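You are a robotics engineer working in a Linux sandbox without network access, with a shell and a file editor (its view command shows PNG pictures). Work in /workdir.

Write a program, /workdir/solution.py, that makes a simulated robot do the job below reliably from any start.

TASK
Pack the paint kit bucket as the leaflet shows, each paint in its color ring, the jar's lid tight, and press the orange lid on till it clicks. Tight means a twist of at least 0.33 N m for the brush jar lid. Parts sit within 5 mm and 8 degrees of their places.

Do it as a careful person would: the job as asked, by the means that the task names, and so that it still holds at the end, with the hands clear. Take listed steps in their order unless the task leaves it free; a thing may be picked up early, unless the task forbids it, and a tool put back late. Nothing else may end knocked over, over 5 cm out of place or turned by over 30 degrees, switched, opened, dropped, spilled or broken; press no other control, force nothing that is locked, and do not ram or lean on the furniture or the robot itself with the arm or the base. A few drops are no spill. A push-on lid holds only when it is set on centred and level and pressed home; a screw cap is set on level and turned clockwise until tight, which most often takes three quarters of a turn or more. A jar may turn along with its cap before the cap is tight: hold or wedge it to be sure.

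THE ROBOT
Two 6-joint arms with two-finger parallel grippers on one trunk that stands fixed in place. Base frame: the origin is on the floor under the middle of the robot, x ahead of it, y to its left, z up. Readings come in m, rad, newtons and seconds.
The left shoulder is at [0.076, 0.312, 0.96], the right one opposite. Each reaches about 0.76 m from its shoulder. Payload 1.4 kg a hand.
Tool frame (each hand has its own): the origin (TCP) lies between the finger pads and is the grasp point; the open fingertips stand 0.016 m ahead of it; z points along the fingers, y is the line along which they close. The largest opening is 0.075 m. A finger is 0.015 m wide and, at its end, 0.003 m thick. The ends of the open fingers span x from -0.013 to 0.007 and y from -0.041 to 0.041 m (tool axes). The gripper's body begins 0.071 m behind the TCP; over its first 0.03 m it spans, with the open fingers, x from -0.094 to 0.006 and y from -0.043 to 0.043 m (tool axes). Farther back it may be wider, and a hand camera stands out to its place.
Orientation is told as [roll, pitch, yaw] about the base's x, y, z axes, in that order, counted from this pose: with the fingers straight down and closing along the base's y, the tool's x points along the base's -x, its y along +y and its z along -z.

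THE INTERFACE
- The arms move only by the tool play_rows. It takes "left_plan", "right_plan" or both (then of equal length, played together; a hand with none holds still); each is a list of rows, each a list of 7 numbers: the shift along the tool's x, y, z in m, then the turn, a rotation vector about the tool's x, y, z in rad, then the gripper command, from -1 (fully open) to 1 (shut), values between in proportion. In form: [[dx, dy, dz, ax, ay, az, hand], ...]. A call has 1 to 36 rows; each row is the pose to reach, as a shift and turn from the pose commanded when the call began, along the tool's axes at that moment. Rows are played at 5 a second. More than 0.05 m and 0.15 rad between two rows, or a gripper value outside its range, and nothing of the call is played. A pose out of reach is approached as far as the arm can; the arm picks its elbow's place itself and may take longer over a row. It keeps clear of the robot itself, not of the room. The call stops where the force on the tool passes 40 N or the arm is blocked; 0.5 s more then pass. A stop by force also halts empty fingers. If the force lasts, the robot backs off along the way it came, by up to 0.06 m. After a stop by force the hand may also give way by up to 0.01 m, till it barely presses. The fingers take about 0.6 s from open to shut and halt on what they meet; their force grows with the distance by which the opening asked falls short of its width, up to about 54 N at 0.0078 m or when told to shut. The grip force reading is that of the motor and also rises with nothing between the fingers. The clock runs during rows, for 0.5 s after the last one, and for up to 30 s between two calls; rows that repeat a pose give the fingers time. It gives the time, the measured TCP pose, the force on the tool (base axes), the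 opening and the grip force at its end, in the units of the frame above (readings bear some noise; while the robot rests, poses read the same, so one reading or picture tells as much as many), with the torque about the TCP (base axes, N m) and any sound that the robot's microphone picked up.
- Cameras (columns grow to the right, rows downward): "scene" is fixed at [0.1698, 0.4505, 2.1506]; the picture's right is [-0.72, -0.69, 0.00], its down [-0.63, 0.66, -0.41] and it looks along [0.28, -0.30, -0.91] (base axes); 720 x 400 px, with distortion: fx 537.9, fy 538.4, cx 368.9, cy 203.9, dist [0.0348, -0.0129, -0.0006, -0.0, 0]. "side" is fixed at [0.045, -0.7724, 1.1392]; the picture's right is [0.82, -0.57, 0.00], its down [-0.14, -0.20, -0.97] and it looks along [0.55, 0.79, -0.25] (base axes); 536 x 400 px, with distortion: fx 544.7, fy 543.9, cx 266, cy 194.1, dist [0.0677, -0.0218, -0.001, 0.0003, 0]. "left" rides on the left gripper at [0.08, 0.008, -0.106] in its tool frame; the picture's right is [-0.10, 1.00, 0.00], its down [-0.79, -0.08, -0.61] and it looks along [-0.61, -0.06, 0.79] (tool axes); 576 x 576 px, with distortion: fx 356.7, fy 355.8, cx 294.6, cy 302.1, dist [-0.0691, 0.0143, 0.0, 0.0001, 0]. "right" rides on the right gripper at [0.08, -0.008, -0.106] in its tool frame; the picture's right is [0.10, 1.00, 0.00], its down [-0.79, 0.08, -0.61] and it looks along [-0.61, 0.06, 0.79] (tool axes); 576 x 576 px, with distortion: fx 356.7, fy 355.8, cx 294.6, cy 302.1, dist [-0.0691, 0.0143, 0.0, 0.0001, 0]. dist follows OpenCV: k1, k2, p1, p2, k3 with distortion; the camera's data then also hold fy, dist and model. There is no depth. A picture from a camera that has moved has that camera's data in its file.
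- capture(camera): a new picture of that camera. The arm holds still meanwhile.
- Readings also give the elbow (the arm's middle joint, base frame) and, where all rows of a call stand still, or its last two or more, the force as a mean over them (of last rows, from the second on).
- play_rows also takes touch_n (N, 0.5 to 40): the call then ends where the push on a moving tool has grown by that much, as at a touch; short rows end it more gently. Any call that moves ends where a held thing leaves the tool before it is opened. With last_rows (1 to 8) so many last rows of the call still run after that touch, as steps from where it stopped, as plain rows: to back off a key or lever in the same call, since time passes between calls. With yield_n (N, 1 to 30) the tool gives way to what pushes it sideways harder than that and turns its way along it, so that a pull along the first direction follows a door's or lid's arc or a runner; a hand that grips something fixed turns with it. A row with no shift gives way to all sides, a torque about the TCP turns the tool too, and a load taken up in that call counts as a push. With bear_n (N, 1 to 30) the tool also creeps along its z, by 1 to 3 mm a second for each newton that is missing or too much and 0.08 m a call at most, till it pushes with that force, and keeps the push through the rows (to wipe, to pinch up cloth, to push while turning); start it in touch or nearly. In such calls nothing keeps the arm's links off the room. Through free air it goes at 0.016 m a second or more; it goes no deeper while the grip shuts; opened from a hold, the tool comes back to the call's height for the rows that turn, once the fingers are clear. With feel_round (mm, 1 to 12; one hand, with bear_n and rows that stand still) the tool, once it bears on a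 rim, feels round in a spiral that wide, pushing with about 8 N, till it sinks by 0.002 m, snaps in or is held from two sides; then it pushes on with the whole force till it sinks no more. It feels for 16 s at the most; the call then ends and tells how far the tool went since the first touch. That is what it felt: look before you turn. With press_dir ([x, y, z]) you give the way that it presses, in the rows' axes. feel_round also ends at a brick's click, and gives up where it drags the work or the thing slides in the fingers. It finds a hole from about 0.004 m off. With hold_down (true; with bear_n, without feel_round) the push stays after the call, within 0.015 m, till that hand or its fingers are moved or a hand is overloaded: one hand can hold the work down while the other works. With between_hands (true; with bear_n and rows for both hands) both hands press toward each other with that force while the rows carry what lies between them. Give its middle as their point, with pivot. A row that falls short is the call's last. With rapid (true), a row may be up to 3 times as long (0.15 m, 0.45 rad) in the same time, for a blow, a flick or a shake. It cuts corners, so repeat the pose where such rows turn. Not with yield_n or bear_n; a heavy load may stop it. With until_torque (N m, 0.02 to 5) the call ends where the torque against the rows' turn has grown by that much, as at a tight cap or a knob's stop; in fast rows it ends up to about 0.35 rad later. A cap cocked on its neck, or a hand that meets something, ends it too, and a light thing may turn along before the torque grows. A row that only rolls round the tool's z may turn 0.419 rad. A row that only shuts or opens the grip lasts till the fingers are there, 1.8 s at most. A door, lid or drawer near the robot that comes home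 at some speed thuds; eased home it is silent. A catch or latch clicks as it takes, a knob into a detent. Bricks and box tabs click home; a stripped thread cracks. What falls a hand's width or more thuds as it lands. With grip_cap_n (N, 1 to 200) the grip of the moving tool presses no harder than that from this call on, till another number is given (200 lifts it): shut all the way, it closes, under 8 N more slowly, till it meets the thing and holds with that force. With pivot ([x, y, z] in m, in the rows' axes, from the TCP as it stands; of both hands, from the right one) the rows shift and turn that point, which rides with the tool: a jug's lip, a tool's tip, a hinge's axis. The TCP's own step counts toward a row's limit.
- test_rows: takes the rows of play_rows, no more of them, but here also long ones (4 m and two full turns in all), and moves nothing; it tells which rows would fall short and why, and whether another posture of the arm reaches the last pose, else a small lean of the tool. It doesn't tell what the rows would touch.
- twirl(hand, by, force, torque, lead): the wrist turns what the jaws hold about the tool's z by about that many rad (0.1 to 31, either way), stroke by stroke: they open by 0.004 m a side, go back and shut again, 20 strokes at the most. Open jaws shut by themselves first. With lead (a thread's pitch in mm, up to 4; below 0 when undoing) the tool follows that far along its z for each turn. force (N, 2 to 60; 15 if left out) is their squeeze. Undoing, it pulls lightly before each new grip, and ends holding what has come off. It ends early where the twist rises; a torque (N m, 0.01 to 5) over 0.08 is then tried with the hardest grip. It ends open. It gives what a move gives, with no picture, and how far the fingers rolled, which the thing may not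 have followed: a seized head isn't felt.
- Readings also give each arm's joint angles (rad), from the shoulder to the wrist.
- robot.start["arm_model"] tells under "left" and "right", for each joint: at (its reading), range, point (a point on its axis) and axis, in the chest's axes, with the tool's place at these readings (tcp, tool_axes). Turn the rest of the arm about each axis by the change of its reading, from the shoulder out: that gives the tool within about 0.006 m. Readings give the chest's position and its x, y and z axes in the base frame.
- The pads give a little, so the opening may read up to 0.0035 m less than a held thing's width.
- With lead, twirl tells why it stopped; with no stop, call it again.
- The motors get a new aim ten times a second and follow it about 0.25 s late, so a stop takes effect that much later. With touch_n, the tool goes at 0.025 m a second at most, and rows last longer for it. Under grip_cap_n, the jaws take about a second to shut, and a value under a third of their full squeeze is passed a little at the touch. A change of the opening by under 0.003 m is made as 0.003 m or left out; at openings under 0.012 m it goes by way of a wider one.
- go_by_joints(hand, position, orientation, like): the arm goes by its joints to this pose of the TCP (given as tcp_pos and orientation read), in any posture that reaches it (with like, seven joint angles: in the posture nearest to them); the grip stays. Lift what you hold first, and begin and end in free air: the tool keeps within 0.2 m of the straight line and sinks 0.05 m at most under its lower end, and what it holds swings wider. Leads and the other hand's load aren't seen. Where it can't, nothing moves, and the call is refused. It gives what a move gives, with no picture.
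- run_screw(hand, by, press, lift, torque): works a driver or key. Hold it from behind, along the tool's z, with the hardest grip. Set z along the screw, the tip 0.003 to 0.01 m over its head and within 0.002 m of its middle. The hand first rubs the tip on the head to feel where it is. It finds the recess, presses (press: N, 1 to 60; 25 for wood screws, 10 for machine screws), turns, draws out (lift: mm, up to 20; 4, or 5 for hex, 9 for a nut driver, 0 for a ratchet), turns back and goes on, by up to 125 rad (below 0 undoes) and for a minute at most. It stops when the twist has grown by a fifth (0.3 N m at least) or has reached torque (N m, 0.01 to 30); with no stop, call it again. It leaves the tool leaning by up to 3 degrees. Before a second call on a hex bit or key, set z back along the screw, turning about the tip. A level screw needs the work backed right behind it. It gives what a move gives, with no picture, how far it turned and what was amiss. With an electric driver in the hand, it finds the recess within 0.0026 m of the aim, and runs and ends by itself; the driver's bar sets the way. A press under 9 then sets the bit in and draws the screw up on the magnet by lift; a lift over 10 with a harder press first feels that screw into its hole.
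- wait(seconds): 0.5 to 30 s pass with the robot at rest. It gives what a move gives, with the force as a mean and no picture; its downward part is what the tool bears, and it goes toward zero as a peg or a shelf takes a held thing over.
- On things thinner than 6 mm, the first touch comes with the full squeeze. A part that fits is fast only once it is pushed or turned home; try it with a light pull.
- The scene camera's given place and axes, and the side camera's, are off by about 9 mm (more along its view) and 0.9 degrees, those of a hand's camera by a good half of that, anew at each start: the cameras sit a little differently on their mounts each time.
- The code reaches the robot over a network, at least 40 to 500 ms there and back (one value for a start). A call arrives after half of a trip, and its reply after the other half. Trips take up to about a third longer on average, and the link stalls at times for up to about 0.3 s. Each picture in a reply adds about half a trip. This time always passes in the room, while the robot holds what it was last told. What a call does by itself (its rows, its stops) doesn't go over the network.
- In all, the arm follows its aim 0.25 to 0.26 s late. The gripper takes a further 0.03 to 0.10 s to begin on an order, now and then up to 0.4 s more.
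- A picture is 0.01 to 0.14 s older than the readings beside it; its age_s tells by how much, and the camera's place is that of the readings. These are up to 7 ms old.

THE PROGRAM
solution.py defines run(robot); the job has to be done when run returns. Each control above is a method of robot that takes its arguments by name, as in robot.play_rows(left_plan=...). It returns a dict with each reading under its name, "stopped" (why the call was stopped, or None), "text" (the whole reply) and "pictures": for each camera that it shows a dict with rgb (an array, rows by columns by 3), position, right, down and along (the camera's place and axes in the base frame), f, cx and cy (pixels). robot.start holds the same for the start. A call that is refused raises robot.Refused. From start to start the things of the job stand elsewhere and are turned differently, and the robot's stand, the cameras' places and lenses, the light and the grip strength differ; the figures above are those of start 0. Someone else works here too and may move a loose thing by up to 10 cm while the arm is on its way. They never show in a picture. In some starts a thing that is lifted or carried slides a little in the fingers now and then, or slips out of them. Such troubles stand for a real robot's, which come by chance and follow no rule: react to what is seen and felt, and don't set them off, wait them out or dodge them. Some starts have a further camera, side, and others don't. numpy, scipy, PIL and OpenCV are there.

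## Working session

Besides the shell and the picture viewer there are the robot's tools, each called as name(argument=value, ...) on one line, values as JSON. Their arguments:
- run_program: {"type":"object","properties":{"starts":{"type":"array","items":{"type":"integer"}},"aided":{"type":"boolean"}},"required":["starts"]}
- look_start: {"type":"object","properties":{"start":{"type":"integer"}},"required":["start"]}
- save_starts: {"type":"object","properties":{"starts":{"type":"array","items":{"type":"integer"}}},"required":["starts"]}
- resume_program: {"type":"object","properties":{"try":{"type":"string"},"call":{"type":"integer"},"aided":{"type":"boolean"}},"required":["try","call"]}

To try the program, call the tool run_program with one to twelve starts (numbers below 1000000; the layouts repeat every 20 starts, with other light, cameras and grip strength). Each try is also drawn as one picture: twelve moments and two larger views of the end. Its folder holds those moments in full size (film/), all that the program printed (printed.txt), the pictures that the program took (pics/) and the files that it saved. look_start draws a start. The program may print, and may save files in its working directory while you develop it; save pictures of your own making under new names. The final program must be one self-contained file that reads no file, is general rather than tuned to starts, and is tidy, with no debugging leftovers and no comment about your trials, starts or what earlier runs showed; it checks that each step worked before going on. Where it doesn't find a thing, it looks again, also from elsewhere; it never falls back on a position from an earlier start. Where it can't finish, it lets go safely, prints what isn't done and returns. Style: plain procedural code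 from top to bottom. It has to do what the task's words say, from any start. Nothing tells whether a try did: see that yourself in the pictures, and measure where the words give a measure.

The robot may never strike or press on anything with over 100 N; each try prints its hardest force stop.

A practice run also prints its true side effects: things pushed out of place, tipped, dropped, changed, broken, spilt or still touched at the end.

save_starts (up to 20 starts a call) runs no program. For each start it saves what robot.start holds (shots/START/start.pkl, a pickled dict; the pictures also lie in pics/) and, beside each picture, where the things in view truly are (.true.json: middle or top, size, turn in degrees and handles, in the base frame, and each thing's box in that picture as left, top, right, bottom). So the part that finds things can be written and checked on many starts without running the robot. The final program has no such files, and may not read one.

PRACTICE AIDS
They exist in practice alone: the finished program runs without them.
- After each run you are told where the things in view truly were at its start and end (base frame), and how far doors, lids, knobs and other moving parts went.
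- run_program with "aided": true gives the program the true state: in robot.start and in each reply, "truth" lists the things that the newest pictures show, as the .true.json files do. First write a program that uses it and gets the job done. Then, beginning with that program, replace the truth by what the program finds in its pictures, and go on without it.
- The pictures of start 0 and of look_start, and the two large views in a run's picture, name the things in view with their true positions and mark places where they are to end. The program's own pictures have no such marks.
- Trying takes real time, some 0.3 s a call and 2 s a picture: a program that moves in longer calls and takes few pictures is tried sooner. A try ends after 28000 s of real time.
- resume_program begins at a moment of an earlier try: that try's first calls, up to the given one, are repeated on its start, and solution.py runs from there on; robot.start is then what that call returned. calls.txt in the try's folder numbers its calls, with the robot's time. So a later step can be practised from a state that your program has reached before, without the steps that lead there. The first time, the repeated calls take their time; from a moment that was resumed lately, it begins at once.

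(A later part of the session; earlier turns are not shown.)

```bash
cd /workdir; ls; wc -l src/*.py; cat src/a_geom.py src/b_shapes.py src/c_state.py
```

```text
__pycache__
bench.py
build.py
dbg
dev.py
devlib.py
lg
lib.py
m.py
off.py
pics
pk.py
runs
shots
sm
solution.py
src
start0
sub.py
tmp
tr.py
z.py
   88 src/a_geom.py
  179 src/b_shapes.py
  196 src/c_state.py
  349 src/d_sight.py
  194 src/e_move.py
  126 src/f_plan.py
  170 src/g_find.py
  240 src/h_carry.py
  154 src/i_lids.py
   88 src/j_job.py
  122 src/z_dev.py
 1906 total
"""Packs the paint kit bucket in the order of its leaflet.

Every thing is a small model of prisms. Each picture is matched to the models' edges, and one Kalman filter
keeps the poses of the things together with the errors of the arms and cameras. The world frame is the base
frame lowered or raised so that the mat lies at z = 0.
"""
from types import SimpleNamespace as Record

import cv2
import numpy as np
from scipy.spatial.transform import Rotation

MM = 0.001
DEG = np.pi / 180
X, Y, Z = np.eye(3)
HANDS = ("left", "right")


# ---------------------------------------------------------------- frames

def frame(p=(0, 0, 0), R=np.eye(3)):
    p, R = np.asarray(p, float), np.asarray(R)
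    T = np.zeros(np.broadcast_shapes(p.shape[:-1], R.shape[:-2]) + (4, 4))
    T[..., :3, :3], T[..., :3, 3], T[..., 3, 3] = R, p, 1
    return T


def turn(v):
    """Rotation matrices of rotation vectors."""
    v = np.array(v, float)
    return Rotation.from_rotvec(v.reshape(-1, 3)).as_matrix().reshape(v.shape + (3,))


def spin(axis, angle):
    return frame(R=turn(np.multiply.outer(angle, axis)))


def rotvec(R):
    return Rotation.from_matrix(R[..., :3, :3].reshape(-1, 3, 3)).as_rotvec().reshape(R.shape[:-2] + (3,))


def inv(T):
    return np.linalg.inv(T)


def apply(T, P):
    if T.ndim == 2:
        return np.asarray(P) @ T[:3, :3].T + T[:3, 3]
    return np.asarray(P) @ np.swapaxes(T[..., :3, :3], -1, -2) + T[..., None, :3, 3]


def nudged(T, d):
    """T shifted by d[:3] and turned about its own origin by d[3:], both in the outer axes."""
    return frame(T[..., :3, 3] + d[..., :3], turn(d[..., 3:]) @ T[..., :3, :3])


def gap(A, B):
    """The nudge that takes A to B."""
    return np.concatenate([B[..., :3, 3] - A[..., :3, 3], rotvec(B @ inv(A))], -1)


def raised(T, dz):
    return frame(np.multiply.outer(dz, Z)) @ T


def norm(v):
    return np.linalg.norm(v, axis=-1)


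def unit(v):
    return v / np.maximum(norm(v), 1e-12)[..., None]


def wrap(a, period=2 * np.pi):
    return (a + period / 2) % period - period / 2


def yaw_of(T):
    return np.arctan2(T[1, 0] - T[0, 1], T[0, 0] + T[1, 1])


def tilt_of(T):
    return np.arccos(np.clip(T[2, 2], -1, 1))


def between(a, b, n):
    """n even steps from a to b, without a."""
    return a + np.multiply.outer(np.arange(1, n + 1) / n, np.subtract(b, a))
# ---------------------------------------------------------------- the parts of the kit (sizes in mm)

GREY, WHITE, BLACK = (125, 125, 125), (190, 189, 187), (45, 45, 48)
WOOD, SLATE, ORANGE, TEAL = (175, 145, 105), (80, 88, 97), (200, 100, 52), (62, 139, 149)
PAINTS = dict(yellow=(180, 155, 52), orange=(195, 104, 45), red=(175, 56, 53),
              purple=(98, 66, 135), blue=(57, 92, 168), green=(62, 114, 69))
HOLES = dict(jar=(-36, -68, 22.3), varnish=(38, -68, 19.3),
             yellow=(-39, -23, 16.3), orange=(-39, 23, 16.3), red=(-39, 69, 16.3),
             purple=(39, -23, 16.3), blue=(39, 23, 16.3), green=(39, 69, 16.3))
LYING = frame((0, 0, 8 * MM), turn(-X * np.pi / 2))


def solid(colour, hx, hy, r, z0, z1, x=0, y=0, holes=(), T=np.eye(4), edges="tbs"):
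    """An upright prism over a rounded rectangle. edges names its visible outlines: top, bottom, sides."""
    hx, hy, r, z0, z1, x, y = np.array([hx, hy, r, z0, z1, x, y]) * MM
    a = np.linspace(0, 2 * np.pi, 24, endpoint=False)
    n = np.c_[np.cos(a), np.sin(a), 0 * a]
    d = np.abs(n[:, 0]) * (hx - r) + np.abs(n[:, 1]) * (hy - r) + r + n[:, 0] * x + n[:, 1] * y
    return Record(colour=np.array(colour, float), half=np.array([hx, hy]), r=r, z0=z0, z1=z1, mid=np.array([x, y]),
                  holes=holes, edges=edges, T=T, normals=np.r_[n, [Z, -Z]], offsets=np.r_[d, z1, -z0])


def disc(colour, r, z0, z1, x=0, y=0, **more):
    return solid(colour, r, r, r, z0, z1, x, y, **more)


def kit_shapes():
    """The solids of each thing, about the middle of its foot, with y along its length."""
    def bore(name, edges):
        x, y, r = HOLES[name]
        return disc((95, 75, 55), r, 4, 200, x, y, edges=edges)

    def well(edges):
        return solid(WHITE, 70, 100.5, 22, 4, 200, edges=edges)

    def mouth(edges):
        return disc((52, 64, 72), 17.6, 3, 200, edges=edges)

    shade = np.multiply(SLATE, 0.7)
    shapes = dict(
        mat=[solid(GREY, 191, 440.4, 0, -3, 0, edges="t")],
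        lid=[solid(ORANGE, 84, 114, 35.5, 0, 14.6), solid(ORANGE, 7, 44.7, 3, 14.6, 39)],
        caddy=[solid(WOOD, 66, 96, 20.5, 0, 28.5, holes=[bore(n, "" if n in PAINTS else "t") for n in HOLES]),
               solid(WOOD, 5.1, 40, 3.2, 28.5, 84),
               *[disc(c, 21.5, 28.5, 28.9, *HOLES[n][:2], holes=[bore(n, "t")], edges="t") for n, c in PAINTS.items()]],
        tray=[solid(SLATE, 74.5, 104.5, 27, 0, 12,
                    holes=[*[solid(shade, 15.6, 77.6, 0, 3, 200, x, edges="t") for x in (-46, 46)],
                           *[disc(shade, 17.7, 3, 200, 0, y, edges="t") for y in (-66, 66)]]),
              solid(SLATE, 4.4, 27.8, 1, 12, 34)],
        bucket=[solid(WHITE, 79.2, 109.7, 31, 92, 135.5, edges="ts",
                      holes=[solid(WHITE, 76.6, 107.1, 28.5, 98.5, 200, edges="t"), well("")]),
                solid(WHITE, 72, 102.5, 24, 0, 98.5, holes=[well("tb")], edges="bs")],
        cap=[disc(TEAL, 22.5, 0, 15, edges="bs"), disc(TEAL, 22, 15, 16, edges="t")])
    for k in "12":
        shapes["brush " + k] = [disc(WOOD, 7.9, -75.3, 25.5, T=LYING), solid(BLACK, 13, 8, 1, 25.5, 63, T=LYING, edges="bs"),
                                solid(BLACK, 13, 1.2, 1, 63, 75, T=LYING, edges="t")]
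    for k in "12":
        shapes["dauber " + k] = [disc((180, 164, 85), 16, 0, 12), disc(WOOD, 7, 12, 30)]
    for name, c in reversed(PAINTS.items()):
        shapes[name] = [disc(np.multiply(c, 0.7), 15, 0, 14.4, edges="bs"), disc(WHITE, 15, 14.4, 39.4),
                        disc(c, 15, 39.4, 56, edges="s"), disc(c, 13, 56, 82, edges="ts")]
    shapes["varnish"] = [disc(WHITE, 18, 0, 12, edges="bs"), disc(BLACK, 18, 12, 15.2, edges="tb"),
                         disc(WHITE, 18, 15.2, 39, edges="s"), disc(BLACK, 18, 39, 43.3, edges="tb"),
                         disc(WHITE, 18, 43.3, 59, edges="s"), disc(WHITE, 16, 59, 61.5, edges=""), disc(BLACK, 16, 61.5, 82)]
    shapes["jar"] = [disc((88, 106, 116), 21, 0, 62, holes=[mouth("")], edges="bs"),
                     disc((135, 165, 190), 19.4, 62, 76, holes=[mouth("t")], edges="ts")]
    return shapes


def outline(s, step):
    """Points round a solid's cross-section, with their outward normals."""
    core = s.half - s.r
    P, N = [], []
    for k, corner in enumerate([(1, 1), (-1, 1), (-1, -1), (1, -1)]):
        if s.r > 2 * MM:
            m = max(1, round(s.r * np.pi / 2 / step))
            a = (k + (np.arange(m) + 0.5) / m) * np.pi / 2
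            N.append(np.c_[np.cos(a), np.sin(a)])
            P.append(corner * core + s.r * N[-1])
        m = int(2 * core[k % 2] / step)
        n = np.array([np.cos((k + 1) * np.pi / 2), np.sin((k + 1) * np.pi / 2)])
        t = ((np.arange(m) + 0.5) / max(m, 1) * 2 - 1) * core[k % 2]
        N.append(np.tile(n, (m, 1)))
        P.append(n * s.half + t[:, None] * [-n[1], n[0]])
    return np.concatenate(P) + s.mid, np.concatenate(N)


def skin_of(shape):
    """Points spread over a thing's sides."""
    P = []
    for s in shape:
        ring = outline(s, min(12 * MM, s.half.min()))[0] if s.z1 - s.z0 > MM else np.zeros((0, 2))
        for z in np.linspace(s.z0, s.z1, 2 + int((s.z1 - s.z0) / 0.03)):
            P.append(apply(s.T, np.c_[ring, np.full(len(ring), z)]))
    return np.concatenate(P)


def outside(s, x, y, z):
    """How far points lie outside a solid; negative inside."""
    u, v = np.abs(x - s.mid[0]) - (s.half[0] - s.r), np.abs(y - s.mid[1]) - (s.half[1] - s.r)
    side = np.sqrt(np.maximum(u, 0) ** 2 + np.maximum(v, 0) ** 2) + np.minimum(np.maximum(u, v), 0) - s.r
    ends = np.maximum(s.z0 - z, z - s.z1)
    d = np.sqrt(np.maximum(side, 0) ** 2 + np.maximum(ends, 0) ** 2) + np.minimum(np.maximum(side, ends), 0)
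    for hole in s.holes:
        d = np.maximum(d, -outside(hole, x, y, z))
    return d


def room(things, P, far=0.04):
    """How far points P (..., 3) lie from the nearest of these things, up to far."""
    points = np.ascontiguousarray(P.reshape(-1, 3).T)
    d = np.full(points.shape[1], far)
    for t in things:
        skin = apply(t.T, t.skin)
        low, high = skin.min(0) - far, skin.max(0) + far
        k = np.flatnonzero((points[1] > low[1]) & (points[1] < high[1]) & (points[2] < high[2]))
        k = k[(points[0, k] > low[0]) & (points[0, k] < high[0])]
        for s in t.shape if len(k) else ():
            T = inv(t.T @ s.T)
            d[k] = np.minimum(d[k], outside(s, *(T[:3, :3] @ points[:, k] + T[:3, 3:])))
    return d.reshape(P.shape[:-1])


def span(s, eye, D):
    """Where rays enter and leave a solid, and the normals that face them there."""
    slope = D @ s.normals.T
    t = (s.offsets - s.normals @ eye) / np.where(np.abs(slope) < 1e-9, 1e-9, slope)
    near, far = np.where(slope < 0, t, -9.0), np.where(slope < 0, 9.0, t)
    return near.max(1), far.min(1), s.normals[near.argmax(1)], -s.normals[far.argmin(1)]


def cast(things, eye, D):
    """Distance, expected colour and owner of what unit rays D from the eye meet first."""
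    depth, owner = np.full(len(D), 9.0), np.full(len(D), -1)
    colour = np.tile([110.0, 135.0, 118.0] if any(t.name == "mat" for t in things) else np.array(GREY, float), (len(D), 1))
    for index, thing in enumerate(things):
        for s in thing.shape:
            T = thing.T @ s.T
            origin, along = apply(inv(T), eye), D @ T[:3, :3]
            mid, size = np.r_[s.mid, (s.z0 + s.z1) / 2] - origin, norm(np.r_[s.half, (s.z1 - s.z0) / 2])
            k = np.flatnonzero((mid @ mid - (along @ mid) ** 2 < size ** 2) & (along @ mid > -size))
            if not len(k):
                continue
            t0, t1, n, _ = span(s, origin, along[k])
            c = np.tile(s.colour, (len(k), 1))
            for hole in s.holes:
                h0, h1, _, wall = span(hole, origin, along[k])
                m = (h0 <= t0 + 1e-6) & (h1 > t0)
                t0[m], n[m], c[m] = h1[m], wall[m], hole.colour
            m = (t0 < t1) & (t0 > 0) & (t0 < depth[k])
            light = 0.72 + 0.28 * (n[m] @ T[2, :3])
            depth[k[m]], colour[k[m]], owner[k[m]] = t0[m], c[m] * light[:, None], index
    return depth, colour, owner


def edges_of(thing, eye, step):
    """Points and tangents, in the thing's own frame, of the edges that may show from the eye."""
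    P, D = [], []
    for s in thing.shape:
        e = apply(inv(thing.T @ s.T), eye)[:2]
        points, tangents = [np.zeros((0, 3))], [np.zeros((0, 3))]
        for part in (s, *s.holes):
            p, n = outline(part, step)
            for letter, z in (("t", min(part.z1, s.z1)), ("b", part.z0)):
                if letter in part.edges:
                    points.append(np.c_[p, np.full(len(p), z)])
                    tangents.append(np.c_[-n[:, 1], n[:, 0], np.zeros(len(p))])
            corners = np.array([(1, 1), (-1, 1), (-1, -1), (1, -1)]) * (part.half - part.r) + part.mid
            v, ahead = corners - e, np.arctan2(*(part.mid - e)[::-1])
            for side in (1, -1) if "s" in part.edges and norm(v).min() > part.r * 1.05 else ():
                a = wrap(np.arctan2(v[:, 1], v[:, 0]) - ahead) + side * np.arcsin(part.r / norm(v))
                i = np.argmax(side * a)
                q = corners[i] + side * part.r * np.array([-np.sin(a[i] + ahead), np.cos(a[i] + ahead)])
                m = max(1, int((part.z1 - part.z0) / step))
                points.append(np.c_[np.tile(q, (m, 1)), part.z0 + (np.arange(m) + 0.5) / m * (part.z1 - part.z0)])
                tangents.append(np.tile(Z, (m, 1)))
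        P.append(apply(s.T, np.concatenate(points)))
        D.append(np.concatenate(tangents) @ s.T[:3, :3].T)
    return np.concatenate(P), np.concatenate(D)
# ---------------------------------------------------------------- the arms' model

JOINTS = [0, 1, 3, 4, 5, 6]
DOWN = frame(R=np.diag([-1.0, 1.0, -1.0]))
PLAY = np.array([7, 24, 13, 9, 11, 10]) * 1e-3
STIFFNESS = np.array([80, 80, 80, 10, 10, 10])


def new_arm(start, hand):
    model, chest = start["arm_model"][hand], np.array(start["chest position"])
    arm = Record(name=hand, zero=np.array(model["at"])[JOINTS], limits=np.array(model["range"])[JOINTS],
                 points=np.array(model["point"])[JOINTS] + chest, axes=unit(np.array(model["axis"])[JOINTS]),
                 tool=frame(model["tcp"] + chest, turn(rotvec(np.transpose(model["tool_axes"])))))
    arm.limits[2, 0] = 0.42
    arm.skews = np.cross(np.eye(3), arm.axes[:, None])
    arm.q, arm.aim = arm.zero.copy(), arm.zero.copy()
    arm.way, arm.side, arm.strain = np.zeros((3, 6))
    arm.opening, arm.grip, arm.holds, arm.mount_support = start[hand + "_opening"], -1.0, None, 0.0
    picture = start["pictures"][hand]
    arm.given_mount = arm.mount = inv(tool_reading(start, hand)) @ camera_frame(picture)
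    return arm


def tool_reading(reply, hand):
    return frame(reply[hand + "_tcp_pos"], Rotation.from_euler("xyz", reply[hand + "_orientation"]).as_matrix()) @ DOWN


def chain(arm, q):
    """The tool's pose, and each joint's point and axis, for joint angles q (..., 6)."""
    R, t = np.tile(np.eye(3), q.shape[:-1] + (1, 1)), np.zeros(q.shape[:-1] + (3,))
    points, axes = [], []
    for j, K in enumerate(arm.skews):
        points.append(R @ arm.points[j] + t)
        axes.append(R @ arm.axes[j])
        a = (q[..., j] - arm.zero[j])[..., None, None]
        R = R @ (np.eye(3) + np.sin(a) * K + (1 - np.cos(a)) * K @ K)
        t = points[-1] - R @ arm.points[j]
    return frame(t, R) @ arm.tool, np.stack(points, -2), np.stack(axes, -2)


def solve(arm, goal, near=None):
    """Joint angles for tool poses as the motors read them, and their least distance from a joint's limit."""
    goal = goal.reshape(-1, 4, 4)
    if near is None:
        bearing = np.arctan2(*(goal[:, :2, 3] - arm.points[0, :2]).T[::-1])
        q = np.tile([0, 0.7, 1.0, 1.0, np.pi / 2, 0], (len(goal), 1))
        q[:, [0, 5]] = np.c_[bearing, wrap(bearing - np.arctan2(-goal[:, 0, 1], goal[:, 1, 1]))] * arm.axes[0, 2]
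    else:
        q = near + np.zeros((len(goal), 6))
    for _ in range(16):
        T, points, axes = chain(arm, q)
        miss = gap(T, goal) * [1, 1, 1, 0.2, 0.2, 0.2]
        if np.abs(miss).max() < 1e-6:
            break
        J = np.concatenate([np.cross(axes, T[:, None, :3, 3] - points), 0.2 * axes], -1)
        step = (J @ np.linalg.solve(np.swapaxes(J, 1, 2) @ J + 2e-5 * np.eye(6), miss[..., None]))[..., 0]
        q = q + step / np.maximum(1, np.abs(step).max(1) / 0.4)[:, None]
        q[:, 2] = np.maximum(q[:, 2], 0.2)
    margin = np.minimum(q - arm.limits[:, 0], arm.limits[:, 1] - q).min(1)
    return q, np.where(norm(miss) < MM, margin, -1)


def bends(arm, q, way):
    """What each joint's true angle depends on: a constant, the weight that it bears and the way it last turned."""
    T, points, axes = chain(arm, q)
    masses = [(points[..., 1, :] + points[..., 2, :]) / 2, (points[..., 2, :] + points[..., 3, :]) / 2,
              points[..., 4, :], points[..., 5, :], T[..., :3, :] @ [-0.04, 0, -0.09, 1]]
    torque = 0
    for k, (p, weight) in enumerate(zip(masses, (14, 10, 4.5, 3.5, 6.5))):
        torque = torque + (np.cross(p[..., None, :] - points, -weight * Z) * axes).sum(-1) * (np.arange(6) <= k + 1)
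    return np.stack([np.ones_like(q), torque, way + 0 * q], -2)


# ---------------------------------------------------------------- what is known, and how well

ON_MAT = np.array([1, 1, 0.04, 0.15, 0.15, 12])
IN_HAND = np.array([1.5, 0.3, 1.5, 8, 25, 8])
IN_SEAT = np.array([1.2, 1.2, 0.4, 12, 12, 24])
SHAKE = np.array([1, 1, 1, 4, 4, 4]) * 1e-3


def add_slot(w, spread, mean=0.0):
    """Appends unknowns to the filter and returns their indices."""
    slot = len(w.x) + np.arange(len(spread))
    w.x = np.r_[w.x, mean + np.zeros(len(spread))]
    w.P = np.pad(w.P, (0, len(spread)))
    w.P[slot, slot] = np.square(spread)
    return slot


def new_world(robot):
    start = robot.start
    w = Record(robot=robot, x=np.zeros(0), P=np.zeros((0, 0)), level=0.75, arms={}, cameras={}, things={},
               random=np.random.default_rng(0), reply=start, clicks=0)
    w.base = add_slot(w, [0, 0, 0.04, 0.002, 0.002, 0])
    for hand in HANDS:
        arm = w.arms[hand] = new_arm(start, hand)
        arm.joint_slot = add_slot(w, np.array([[10, 15, 15, 35, 35, 35], [0, 2, 3, 10, 8, 8], [1.5, 1, 1, 2, 2, 2]]).ravel() * 1e-3,
                                  np.r_[np.zeros(12), -3, -0.7, -0.7, -2, -2.5, -2.5] * 1e-3)
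        arm.slots = [add_slot(w, [0.003] * 3 + [0.006] * 3) for _ in range(2)] + [add_slot(w, SHAKE)]
    for name, picture in start["pictures"].items():
        if name not in HANDS:
            w.cameras[name] = Record(local=camera_frame(picture), slot=add_slot(w, [0.012] * 3 + [0.016] * 3))
    for name, shape in kit_shapes().items():
        skin = skin_of(shape)
        w.things[name] = Record(name=name, shape=shape, skin=skin, low=skin.min(0), high=skin.max(0), parent=None,
                                local=np.eye(4), T=np.eye(4), slot=add_slot(w, np.zeros(6)), known=False, doubted=False)
    refresh(w, w.x)
    return w


def follow(node, local, slot, x):
    """A frame that rides on another: its pose, and how its twist depends on the unknowns."""
    T, G = node[0] @ nudged(local, x[slot]), node[1].copy()
    R = node[0][:3, :3]
    G[:3, slot[:3]] += R
    G[3:, slot[3:]] += R
    G[:3, slot[3:]] += np.cross(T[:3, 3], R.T).T
    return T, G


def node_of(w, name, x):
    """Pose and twist dependence of the world (None), the base, a hand, a fixed camera or a thing."""
    if name is None:
        return np.eye(4), np.zeros((6, len(x)))
    if name == "base":
        return follow(node_of(w, None, x), frame(-w.level * Z), w.base, x)
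    if name in w.cameras:
        return follow(node_of(w, "base", x), w.cameras[name].local, w.cameras[name].slot, x)
    if name in w.things:
        thing = w.things[name]
        return follow(node_of(w, thing.parent, x), thing.local, thing.slot, x)
    arm, base = w.arms[name], node_of(w, "base", x)
    factors = bends(arm, arm.q, arm.way)
    T, points, axes = chain(arm, arm.q + (factors * x[arm.joint_slot].reshape(3, 6)).sum(0))
    node = follow(base, T, arm.slots[0], x)
    node[1][:, arm.joint_slot] += np.tile(np.c_[np.cross(apply(base[0], points), axes), axes].T, 3) * factors.ravel()
    for slot in arm.slots[1:]:
        node = follow(node, np.eye(4), slot, x)
    return node


def refresh(w, x):
    """Brings the poses of the hands and things in line with the unknowns x."""
    for name, item in (*w.arms.items(), *w.things.items()):
        item.T, item.G = node_of(w, name, x)


def true_tool(w, arm, q):
    """Where the tool truly is at the readings q (..., 6)."""
    q = q + (bends(arm, q, arm.way) * w.x[arm.joint_slot].reshape(3, 6)).sum(-2)
    inner = nudged(np.eye(4), w.x[arm.slots[1]]) @ nudged(np.eye(4), w.x[arm.slots[2]])
    return node_of(w, "base", w.x)[0] @ nudged(chain(arm, q)[0], w.x[arm.slots[0]]) @ inner


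def reach(w, arm, T, near=None):
    """The readings at which the tool truly is at the poses T, and their margin to the joints' limits."""
    inner = nudged(np.eye(4), w.x[arm.slots[1]]) @ nudged(np.eye(4), w.x[arm.slots[2]])
    q, margin = solve(arm, nudged(inv(node_of(w, "base", w.x)[0]) @ T @ inv(inner), -w.x[arm.slots[0]]), near)
    error, reading = w.x[arm.joint_slot].reshape(3, 6), q
    for _ in range(2):
        reading = q - (bends(arm, reading, arm.way) * error).sum(-2)
    return reading, np.minimum(margin, np.minimum(reading - arm.limits[:, 0], arm.limits[:, 1] - reading).min(1))


def loosen(w, slot, spread):
    w.P[slot, slot] += np.square(spread)


def put(w, name, parent, T, spread):
    """Takes a thing to be at T, give or take spread (mm, mrad; in the parent's axes), riding on the parent."""
    thing = w.things[name]
    thing.parent, thing.local = parent, inv(node_of(w, parent, w.x)[0]) @ T
    thing.known, thing.doubted = True, False
    w.x[thing.slot], w.P[thing.slot, :], w.P[:, thing.slot] = 0, 0, 0
    loosen(w, thing.slot, np.multiply(spread, 1e-3))
    refresh(w, w.x)


def touches(w, name, parent, height):
    """Takes in that a thing's foot is at this height in the frame of the parent, as felt."""
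    T, G = node_of(w, parent, w.x)
    foot, twist = w.things[name].T[:3, 3], w.things[name].G - G
    J = np.r_[Z, np.cross(foot, Z)] @ twist
    gain = w.P @ J / (J @ w.P @ J + MM ** 2)
    w.x, w.P = w.x + gain * (height - apply(inv(T), foot)[2]), w.P - np.outer(gain, J @ w.P)
    refresh(w, w.x)


def known(w, but=()):
    return [t for t in w.things.values() if t.known and t.name not in but]


def family(w, name):
    """A thing and all that rides on it."""
    return [name] + [n for t in w.things.values() if t.parent == name for n in family(w, t.name)]
```

```bash
cd /workdir; cat src/d_sight.py
```

```text
# ---------------------------------------------------------------- pictures

FINGER = np.array([(-42.5, 1.3, -31.1), (-16.5, -0.2, -0.9), (-4.2, -0.1, 13.4), (5.8, 0, 13.7),
                   (7.3, 2.2, 13.3), (8, 6.6, -15), (8.7, 20.8, -50.9)]) * MM
FINGER_ROOT = np.array([(-66, 2, -57), (8.7, 24, -58), (8.7, 26, -72), (8.7, 2, -72), (-66, 2, -72)]) * MM


def camera_frame(picture):
    return frame(picture["position"], turn(rotvec(np.c_[picture["right"], picture["down"], picture["along"]])))


def project(pic, C, P):
    """Pixels of points P for the picture's lens standing at C."""
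    Q = ((P - C[:3, 3]) @ C[:3, :3]).astype(P.dtype)
    z = np.maximum(Q[..., 2], 1e-3)
    x, y = Q[..., 0] / z, Q[..., 1] / z
    k1, k2, p1, p2 = pic.dist[:4].tolist()
    r = np.minimum(x * x + y * y, 2.0)
    g = 1 + k1 * r + k2 * r * r
    return np.stack([x * g + 2 * p1 * x * y + p2 * (r + 2 * x * x),
                     y * g + 2 * p2 * x * y + p1 * (r + 2 * y * y)], -1) * np.diag(pic.K)[:2] + pic.K[:2, 2]


def rays(pic, C, uv):
    xy = cv2.undistortPoints(uv.reshape(-1, 1, 2), pic.K, pic.dist)[:, 0]
    return unit(np.c_[xy, np.ones(len(xy))]) @ C[:3, :3].T


def sample(image, uv):
    flat = np.asarray(uv, np.float32).reshape(len(uv), -1, 2)
    return cv2.remap(image, flat, None, cv2.INTER_LINEAR, borderMode=cv2.BORDER_REPLICATE).reshape(uv.shape[:-1] + image.shape[2:])


def tone(rgb):
    """Log brightness and two log colour ratios: steps in them do not depend on exposure or colour cast."""
    g = np.log(np.asarray(rgb, np.float32) + 10)
    return np.stack([0.7 * g.mean(-1), g[..., 0] - g[..., 1], (g[..., 0] + g[..., 1]) / 2 - g[..., 2]], -1)


def on_fingers(P, opening):
    """Points given for one finger, with y from its pad outward, placed on both."""
    return [(P + Y * opening / 2) * [1, side, 1] for side in (1, -1)]


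def prepare(w, camera, picture):
    """A picture made ready for matching, with the hand's own gripper masked out."""
    image = cv2.GaussianBlur(picture["rgb"].astype(np.float32), (0, 0), 0.6)
    pic = Record(camera=camera, image=image, tones={}, dist=np.array(picture.get("dist", np.zeros(5)), float),
                 K=np.array([[picture["f"], 0, picture["cx"]], [0, picture.get("fy", picture["f"]), picture["cy"]], [0, 0, 1]]))
    clear = np.zeros(image.shape[:2], np.uint8)
    clear[1:-1, 1:-1] = 1
    if camera in HANDS:
        arm = w.arms[camera]
        if arm.mount_support < 0.85 and arm.opening > 0.07:
            find_mount(arm, pic)
        body = np.array([(x, y, z) for x in (-90, 10) for y in (-62, 62) for z in (-70, -100)]) * MM
        for part in (*on_fingers(np.r_[FINGER, FINGER_ROOT], arm.opening), body):
            cv2.fillConvexPoly(clear, cv2.convexHull(project(pic, arm.mount, part).round().astype(np.int32)), 0)
    pic.clear = cv2.erode(clear, np.ones((7, 7), np.uint8)).astype(np.float32)
    pic.C = camera_node(w, camera, w.x)[0]
    return pic


def find_mount(arm, pic):
    """Finds where a hand's camera truly sits from the outline of the open fingers."""
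    corners = [between(a, b, 2 * n)[::2] for a, b, n in zip(FINGER, FINGER[1:], (10, 8, 4, 1, 8, 16))]
    tangent = np.concatenate([np.tile(b - a, (len(c), 1)) for a, b, c in zip(FINGER, FINGER[1:], corners)])
    P, D = np.concatenate(on_fingers(np.concatenate(corners), arm.opening)), np.r_[tangent, tangent * [-1, 1, -1]]
    along = unit(project(pic, arm.given_mount, P + 1e-3 * D) - project(pic, arm.given_mount, P))
    n, grey = np.c_[along[:, 1], -along[:, 0]], pic.image.mean(-1)
    shifts = np.mgrid[-18:19:1.5, -12:13:1.5, -18:19:1.5].reshape(3, -1).T * MM
    uv = project(pic, arm.given_mount, P - shifts[:, None])
    rise = np.clip(np.log((sample(grey, uv + 3 * n) + 10) / (sample(grey, uv - 3 * n) + 10)), -0.2, 0.5)
    d = np.r_[shifts[rise.mean(1).argmax()], 0, 0, 0]
    prior = np.diag(1 / np.square([0.006] * 3 + [0.004] * 3))
    for width in (5, 3, 2, 2):
        uv, s = project(pic, nudged(arm.given_mount, d), P), np.arange(-width - 1, width + 1.1, 0.5)
        line = sample(grey, uv[:, None] + s[:, None] * n[:, None])
        slope = line[:, 2:] - line[:, :-2]
        offset = s[1:-1][slope.argmax(1)]
        weight = np.clip((slope.max(1) - 2) / 4, 0, 1) / (1 + (2 * offset / width) ** 2)
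        J = np.stack([((project(pic, nudged(arm.given_mount, d + e), P) - uv) * n).sum(1) / 1e-5 for e in np.eye(6) * 1e-5], 1)
        d = d + np.linalg.solve((J.T * weight) @ J + prior, (J.T * weight) @ offset - prior @ d)
    if weight.mean() > arm.mount_support:
        arm.mount, arm.mount_support = nudged(arm.given_mount, d), weight.mean()


def camera_node(w, camera, x):
    T, G = node_of(w, camera, x)
    return (T @ w.arms[camera].mount if camera in HANDS else T), G


def visible_edges(pic, C, things, among, count=None):
    """Edge points of things that should show among the others, each with the step in tone expected across it."""
    eye, found = C[:3, 3], []
    for thing in things:
        pitch = np.clip(norm(thing.T[:3, 3] - eye) / pic.K[0, 0] * 3, 3 * MM, 5 * MM) * (1 + 5 * thing.high[1])
        local, tangent = edges_of(thing, eye, pitch)
        P = apply(thing.T, local)
        uv = project(pic, C, P)
        k = np.flatnonzero(((P - eye) @ C[:3, 2] > 0.03) & (sample(pic.clear, uv) > 0.99))
        along = unit(project(pic, C, P[k] + 1e-4 * tangent[k] @ thing.T[:3, :3].T) - uv[k])
        found.append((np.full(len(k), [t.name for t in among].index(thing.name)), local[k], P[k], uv[k], along[:, ::-1] * [-1, 1]))
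    who, local, P, uv, n = (np.concatenate(column) for column in zip(*found))
    k, step, owner = np.zeros(0, int), np.zeros((0, 3)), np.zeros((2, 0))
    if len(who):
        hits = cast(among, eye, rays(pic, C, np.r_[uv + 0.8 * n, uv - 0.8 * n]))
        depth, colour, owner = (a.reshape(2, len(who), *a.shape[1:]) for a in hits)
        step, beyond = tone(colour[0]) - tone(colour[1]), depth - norm(P - eye)
        k = np.flatnonzero((beyond.min(0) > -0.012) & (np.abs(beyond).min(0) < 0.012) & (owner == who).any(0) & (norm(step) > 0.06))
    if count and len(k) > count:
        k = k[np.linspace(0, len(k) - 1, count).astype(int)]
    names = np.array([t.name for t in among])
    return Record(who=names[who[k]], local=local[k], P=P[k], n=n[k], step=step[k], backed=owner.min(0)[k] >= 0)


def likeness(pic, C, P, edges, width):
    """For each set of places P (sets, points, 3) of the edge points, how well the picture agrees, up to 1."""
    if width not in pic.tones:
        pic.tones[width] = tone(cv2.GaussianBlur(pic.image, (0, 0), 0.4 * width))
    uv, n, step = project(pic, C, P.astype(np.float32)), edges.n, edges.step.astype(np.float32)
    seen = sample(pic.tones[width], uv + width * n) - sample(pic.tones[width], uv - width * n)
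    like = 2 * np.einsum("spc,pc->sp", seen, step) / (np.einsum("spc,spc->sp", seen, seen) + (step ** 2).sum(-1) + 0.02)
    return (like * sample(pic.clear, uv)).mean(1)


def best_twist(w, pic, C, edges, spread):
    """The small motion of some edge points, drawn from a covariance of twists, that suits the picture best."""
    values, vectors = np.linalg.eigh(spread)
    root, P = vectors * np.sqrt(np.maximum(values, 0)), edges.P
    stray = max(norm(project(pic, C, P + t[:3] + np.cross(t[3:], P)) - project(pic, C, P)).mean() for t in root.T)
    best, scale = np.zeros(6), 1.2
    while stray * scale > 1.5:
        draws = np.r_[[best], best + scale * w.random.normal(size=(1500 if stray * scale > 6 else 300, 6))]
        twists = draws @ root.T
        moved = apply(frame(twists[:, :3], np.eye(3) + np.cross(np.eye(3), twists[:, None, 3:])), P)
        width = 8 if stray * scale > 20 else 4 if stray * scale > 6 else 2
        best = draws[(likeness(pic, C, moved, edges, width) - 0.002 * (draws ** 2).sum(1)).argmax()]
        scale *= 0.4
    return root @ best


def find_edges(pic, uv, n, step, width):
    """For each point the offset along n of the edge most like the expected one, and how sure that is."""
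    s = np.arange(-width - 2, width + 2.1)
    line = uv[:, None] + s[:, None] * n[:, None]
    rgb = sum(sample(pic.image, line + k * n[:, None, ::-1] * [-1, 1]) for k in (-1.5, 0, 1.5)) / 3
    tones = tone(rgb)
    seen, raw = tones[:, 2:] - tones[:, :-2], norm(rgb[:, 2:] - rgb[:, :-2])
    size = norm(seen)
    like = (seen * unit(step)[:, None]).sum(-1) / np.maximum(size, 1e-6)
    peak = np.pad((raw[:, 1:-1] >= raw[:, :-2]) & (raw[:, 1:-1] > raw[:, 2:]), ((0, 0), (1, 1)))
    wanted = np.clip(0.3 * norm(step), 0.04, 0.25)[:, None]
    score = peak * np.clip((like - 0.3) / 0.6, 0, 1) * size ** 2 / (size ** 2 + wanted ** 2) * (sample(pic.clear, line[:, 1:-1]) > 0.99)
    i = np.clip((score * np.exp(-0.5 * (s[1:-1] / (0.8 * width)) ** 2)).argmax(1), 1, raw.shape[1] - 2)
    k = np.arange(len(uv))
    a, b, c = raw[k, i - 1], raw[k, i], raw[k, i + 1]
    return s[1:-1][i] + np.clip(0.5 * (a - c) / np.minimum(a - 2 * b + c, -1e-6), -0.5, 0.5), score[k, i]


def rough_fit(w, pic):
    """A first guess of the unknowns: the camera is lined up with the scene, then each unsure thing by itself."""
    x, things = w.x.copy(), known(w)
    C, view = camera_node(w, pic.camera, x)
    standing = [t for t in things if t.parent not in HANDS]
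    edges = visible_edges(pic, C, standing, things, 250)
    if len(edges.who) > 20:
        G = np.mean([w.things[name].G for name in edges.who], 0) - view
        spread = G @ w.P @ G.T
        x += w.P @ G.T @ np.linalg.solve(spread + 1e-10 * np.eye(6), best_twist(w, pic, C, edges, spread))
    for thing in things:
        own = w.P[np.ix_(thing.slot, thing.slot)]
        if np.trace(own[:3, :3]) > (1.5 * MM) ** 2:
            refresh(w, x)
            C, G = camera_node(w, pic.camera, x)[0], thing.G[:, thing.slot]
            edges = visible_edges(pic, C, [thing], things, 80)
            if len(edges.who) > 12:
                x[thing.slot] += np.linalg.solve(G, best_twist(w, pic, C, edges, G @ own @ G.T))
    return x


def fit(w, pic):
    """Updates the filter from a picture. Returns the share of each thing's edges that was found, and their number."""
    x, things, widths = rough_fit(w, pic), known(w), (6, 4, 3, 2, 2) if pic.camera in HANDS else (3, 2, 2)
    for i, width in enumerate(widths):
        refresh(w, x)
        C, view = camera_node(w, pic.camera, x)
        if i % 2 == 0:
            edges = visible_edges(pic, C, things, things)
        H, pull, support = np.zeros_like(w.P), np.zeros(len(x)), {}
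        for name in np.unique(edges.who):
            k, thing = edges.who == name, w.things[name]
            P, n = apply(thing.T, edges.local[k]), edges.n[k]
            uv = project(pic, C, P)
            offset, sure = find_edges(pic, uv, n, edges.step[k], width)
            weight = sure / (1 + (offset / (0.4 * width)) ** 2)
            found = (sure > 0.3) & (np.abs(offset) < 0.6 * width)
            count = np.where(found | edges.backed[k], 1, 0.2).sum()
            support[name] = found.sum() / count, round(count)
            weight *= np.clip((support[name][0] - 0.25) / 0.2, 0, 1) / (1 + weight.sum() / 60)
            g = np.stack([((project(pic, C, P + e) - uv) * n).sum(1) / 1e-5 for e in np.eye(3) * 1e-5], 1)
            J, G = np.c_[g, np.cross(P, g)] / 0.8, thing.G - view
            H += G.T @ ((J.T * weight) @ J) @ G
            pull += G.T @ ((J.T * weight) @ offset) / 0.8
        after = np.linalg.solve(np.eye(len(x)) + w.P @ H, w.P)
        x = w.x + after @ (pull + H @ (x - w.x))
    w.x, w.P, pic.C = x, (after + after.T) / 2, camera_node(w, pic.camera, x)[0]
    refresh(w, x)
    return support


def take_picture(w, camera):
    return prepare(w, camera, w.robot.capture(camera=camera)["pictures"][camera])


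def leeway(thing):
    """How a thing is apt to shift, per unit of shift: in the fingers, in its seat or on the mat."""
    if thing.parent in HANDS:
        return np.array([1, 0.1, 1, 3, 20, 3])
    return np.array([1, 1, 1, 12, 12, 12]) if thing.parent else ON_MAT


def matched(support, names):
    """The share of these things' edges that was found."""
    shares, counts = np.array([support[name] for name in names if name in support] + [(0, 1)]).T
    return np.average(shares, weights=counts)


def look(w, camera):
    """Takes a picture and learns from it. What fits badly is given more freedom in a second go."""
    if camera in HANDS:
        loosen(w, w.arms[camera].slots[2], 0.25 * SHAKE)
    for thing in known(w):
        loosen(w, thing.slot, leeway(thing) * (0.7 if thing.parent in HANDS else 0.1) * MM)
    pic, before = take_picture(w, camera), (w.x.copy(), w.P.copy())
    pic.support = fit(w, pic)
    poor = [name for name, (share, count) in pic.support.items() if share < 0.4 and count > 15 and name != "mat"]
    if poor:
        first = w.x, w.P, pic.C
        w.x, w.P = before
        for name in poor:
            loosen(w, w.things[name].slot, leeway(w.things[name]) * 5 * MM)
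        if camera in HANDS and matched(pic.support, w.things) < 0.45:
            loosen(w, w.arms[camera].slots[2], 3 * SHAKE)
        refresh(w, w.x)
        second = fit(w, pic)
        if any(matched(second, [name]) > 0.5 for name in poor) and matched(second, w.things) > matched(pic.support, w.things):
            pic.support = second
        else:
            w.x, w.P, pic.C = first
            refresh(w, w.x)
    return pic


# ---------------------------------------------------------------- searching for things

TURNS = {"mat": 2, "lid": 2, "tray": 2, "bucket": 2, "caddy": 1, "brush 1": 1, "brush 2": 1}


def symmetry(name):
    """In how many turns about its upright axis a thing looks the same; 24 stands for round."""
    return TURNS.get(name, 24)


def grey_of(w, pic, C):
    """The tone that the grey mat has in this picture."""
    mat = w.things["mat"]
    P = np.mgrid[-0.18:0.18:0.01, -0.43:0.43:0.01, 0:1].reshape(3, -1).T
    P = apply(mat.T, P) if mat.known else P + [0.58, 0, 0]
    uv = project(pic, C, P[room(known(w, ["mat"]), P) > 0.01])
    uv = uv[sample(pic.clear, uv) > 0.99]
    return np.median(tone(sample(pic.image, uv) if len(uv) > 50 else pic.image.reshape(-1, 3)), 0)


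def patches(pic, C, thing, others=()):
    """Points on and closely round a thing, with the tones that they should have with the thing and without it."""
    uv = project(pic, C, apply(thing.T, thing.skin))
    low, high = np.clip([uv.min(0), uv.max(0)], 0, pic.clear.shape[::-1])
    rim = 0.1 * (high - low).min() + 1
    pitch = np.sqrt(np.prod(high - low + 2 * rim) / (400 if others else 110))
    uv = np.stack(np.meshgrid(*[np.arange(a - rim, b + rim, pitch) for a, b in zip(low, high)]), -1).reshape(-1, 2)
    D = rays(pic, C, uv)
    depth, colour, _ = cast([thing], C[:3, 3], D)
    behind, backdrop, _ = cast(others, C[:3, 3], D)
    own = depth < behind
    glossy = [np.hypot(colour, gloss * (colour.max(1, keepdims=True) > 70)) for gloss in (0, 60, 100)]
    return Record(P=C[:3, 3] + D * np.where(own, depth, -C[2, 3] / np.minimum(D[:, 2], -0.05))[:, None], own=own,
                  present=tone(np.where(own[:, None], glossy, backdrop)) - tone(GREY), absent=tone([backdrop]) - tone(GREY))


def presence(pic, C, P, patch, grey):
    """For each set of places P (sets, points, 3) of the patches, how much better the colours fit with the thing: -1 to 1."""
    uv = project(pic, C, P.astype(np.float32))
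    seen, clear = tone(sample(pic.image, uv)) - grey, sample(pic.clear, uv)
    weight = np.where(patch.own, 1, 0.3)
    without, within = ((((seen - model[:, None]) ** 2 @ [0.5, 1, 1]).min(0) * clear + 0.01) @ weight
                       for model in (patch.absent, patch.present))
    return (without - within) / (without + within)


def vacant(w, name, P, need=0.01):
    """Whether no other thing stands on the points P of the mat."""
    return room(known(w, ["mat", *family(w, name)]), P * [1, 1, 0] + 6 * MM * Z) > need


def search(w, pic, name, centre, radius, rest=np.eye(4)):
    """The pose on the mat, within a radius (x, y) of a centre, in which a thing suits the picture best, and how well."""
    probe, C = Record(**vars(w.things[name])), pic.C
    size = norm(np.ptp(apply(rest, probe.skin), axis=0)[:2]) / 2
    pixel = norm(np.r_[centre, 0] - C[:3, 3]) / pic.K[0, 0]
    pitch = 4 * MM if size < 0.06 else 6 * MM if size < 0.2 else 10 * MM
    width = max(1.5, round(0.8 * pitch / pixel))
    period = 2 * np.pi / (symmetry(name) if rest[2, 2] > 0.9 else 1)
    yaws = np.arange(0, period, 2 * pitch / size) if period > 1 else [0.0]
    tiles = np.ceil(2 * np.array(radius) / (min(60 * pixel, 0.2) * (1 if size < 0.045 else 3)))
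    anchors = [c + (np.arange(m) + 0.5 - m / 2) * 2 * r / m for c, r, m in zip(centre, radius, tiles)]
    shifts = np.stack(np.meshgrid(*[np.arange(-r, r, pitch) for r in radius / tiles], [0]), -1).reshape(-1, 3)
    others, grey, found = known(w, family(w, name)), grey_of(w, pic, C), []
    for anchor in np.stack(np.meshgrid(*anchors, [0]), -1).reshape(-1, 3):
        free = shifts[vacant(w, name, anchor + shifts)]
        for yaw in yaws if len(free) else ():
            probe.T = frame(anchor) @ spin(Z, yaw) @ rest
            edges = visible_edges(pic, C, [probe], [probe], 40 if size < 0.06 else 70)
            if len(edges.who) > 12:
                like = likeness(pic, C, edges.P + free[:, None], edges, width)
                k, patch = np.argsort(-like)[:40], patches(pic, C, probe)
                like = like[k] + presence(pic, C, patch.P + free[k, None], patch, grey) * (name != "mat")
                rival = np.where(norm(free[k] - free[k[like.argmax()]]) > 0.02, like, -9).argmax()
                found += [(like[i], frame(free[k[i]]) @ probe.T) for i in {like.argmax(), rival}]
    best = -9, None
    for _, probe.T in sorted(found, key=lambda f: -f[0])[:10]:
        edges = visible_edges(pic, C, [probe], [probe, *others], 120)
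        if len(edges.who) > 12:
            G = follow((np.eye(4), np.zeros((6, 6))), probe.T, np.arange(6), np.zeros(6))[1] * [1, 1, 0, 0, 0, 1 / size] * pitch
            twist = best_twist(w, pic, C, edges, G @ G.T)
            probe.T = nudged(probe.T, np.r_[twist[:3] + np.cross(twist[3:], probe.T[:3, 3]), twist[3:]])
            in_view = sample(pic.clear, project(pic, C, apply(probe.T, probe.skin))).mean()
            best = max(best, (min(1, in_view / 0.7) * agreement(pic, C, probe, others, grey), probe.T), key=lambda f: f[0])
    return best


def agreement(pic, C, thing, others, grey):
    """How well a thing's edges and colours show in a picture: near 0 if it isn't there, over 1 if it plainly is."""
    edges, patch = visible_edges(pic, C, [thing], [thing, *others], 150), patches(pic, C, thing, others)
    if len(edges.who) < 12:
        return 0.0
    offset, sure = find_edges(pic, project(pic, C, edges.P), edges.n, edges.step, 2)
    share = (sure / (1 + (offset / 1.5) ** 4)).mean()
    return 2 * share if thing.name in ("mat", "bucket") else share + presence(pic, C, patch.P[None], patch, grey)[0]
```

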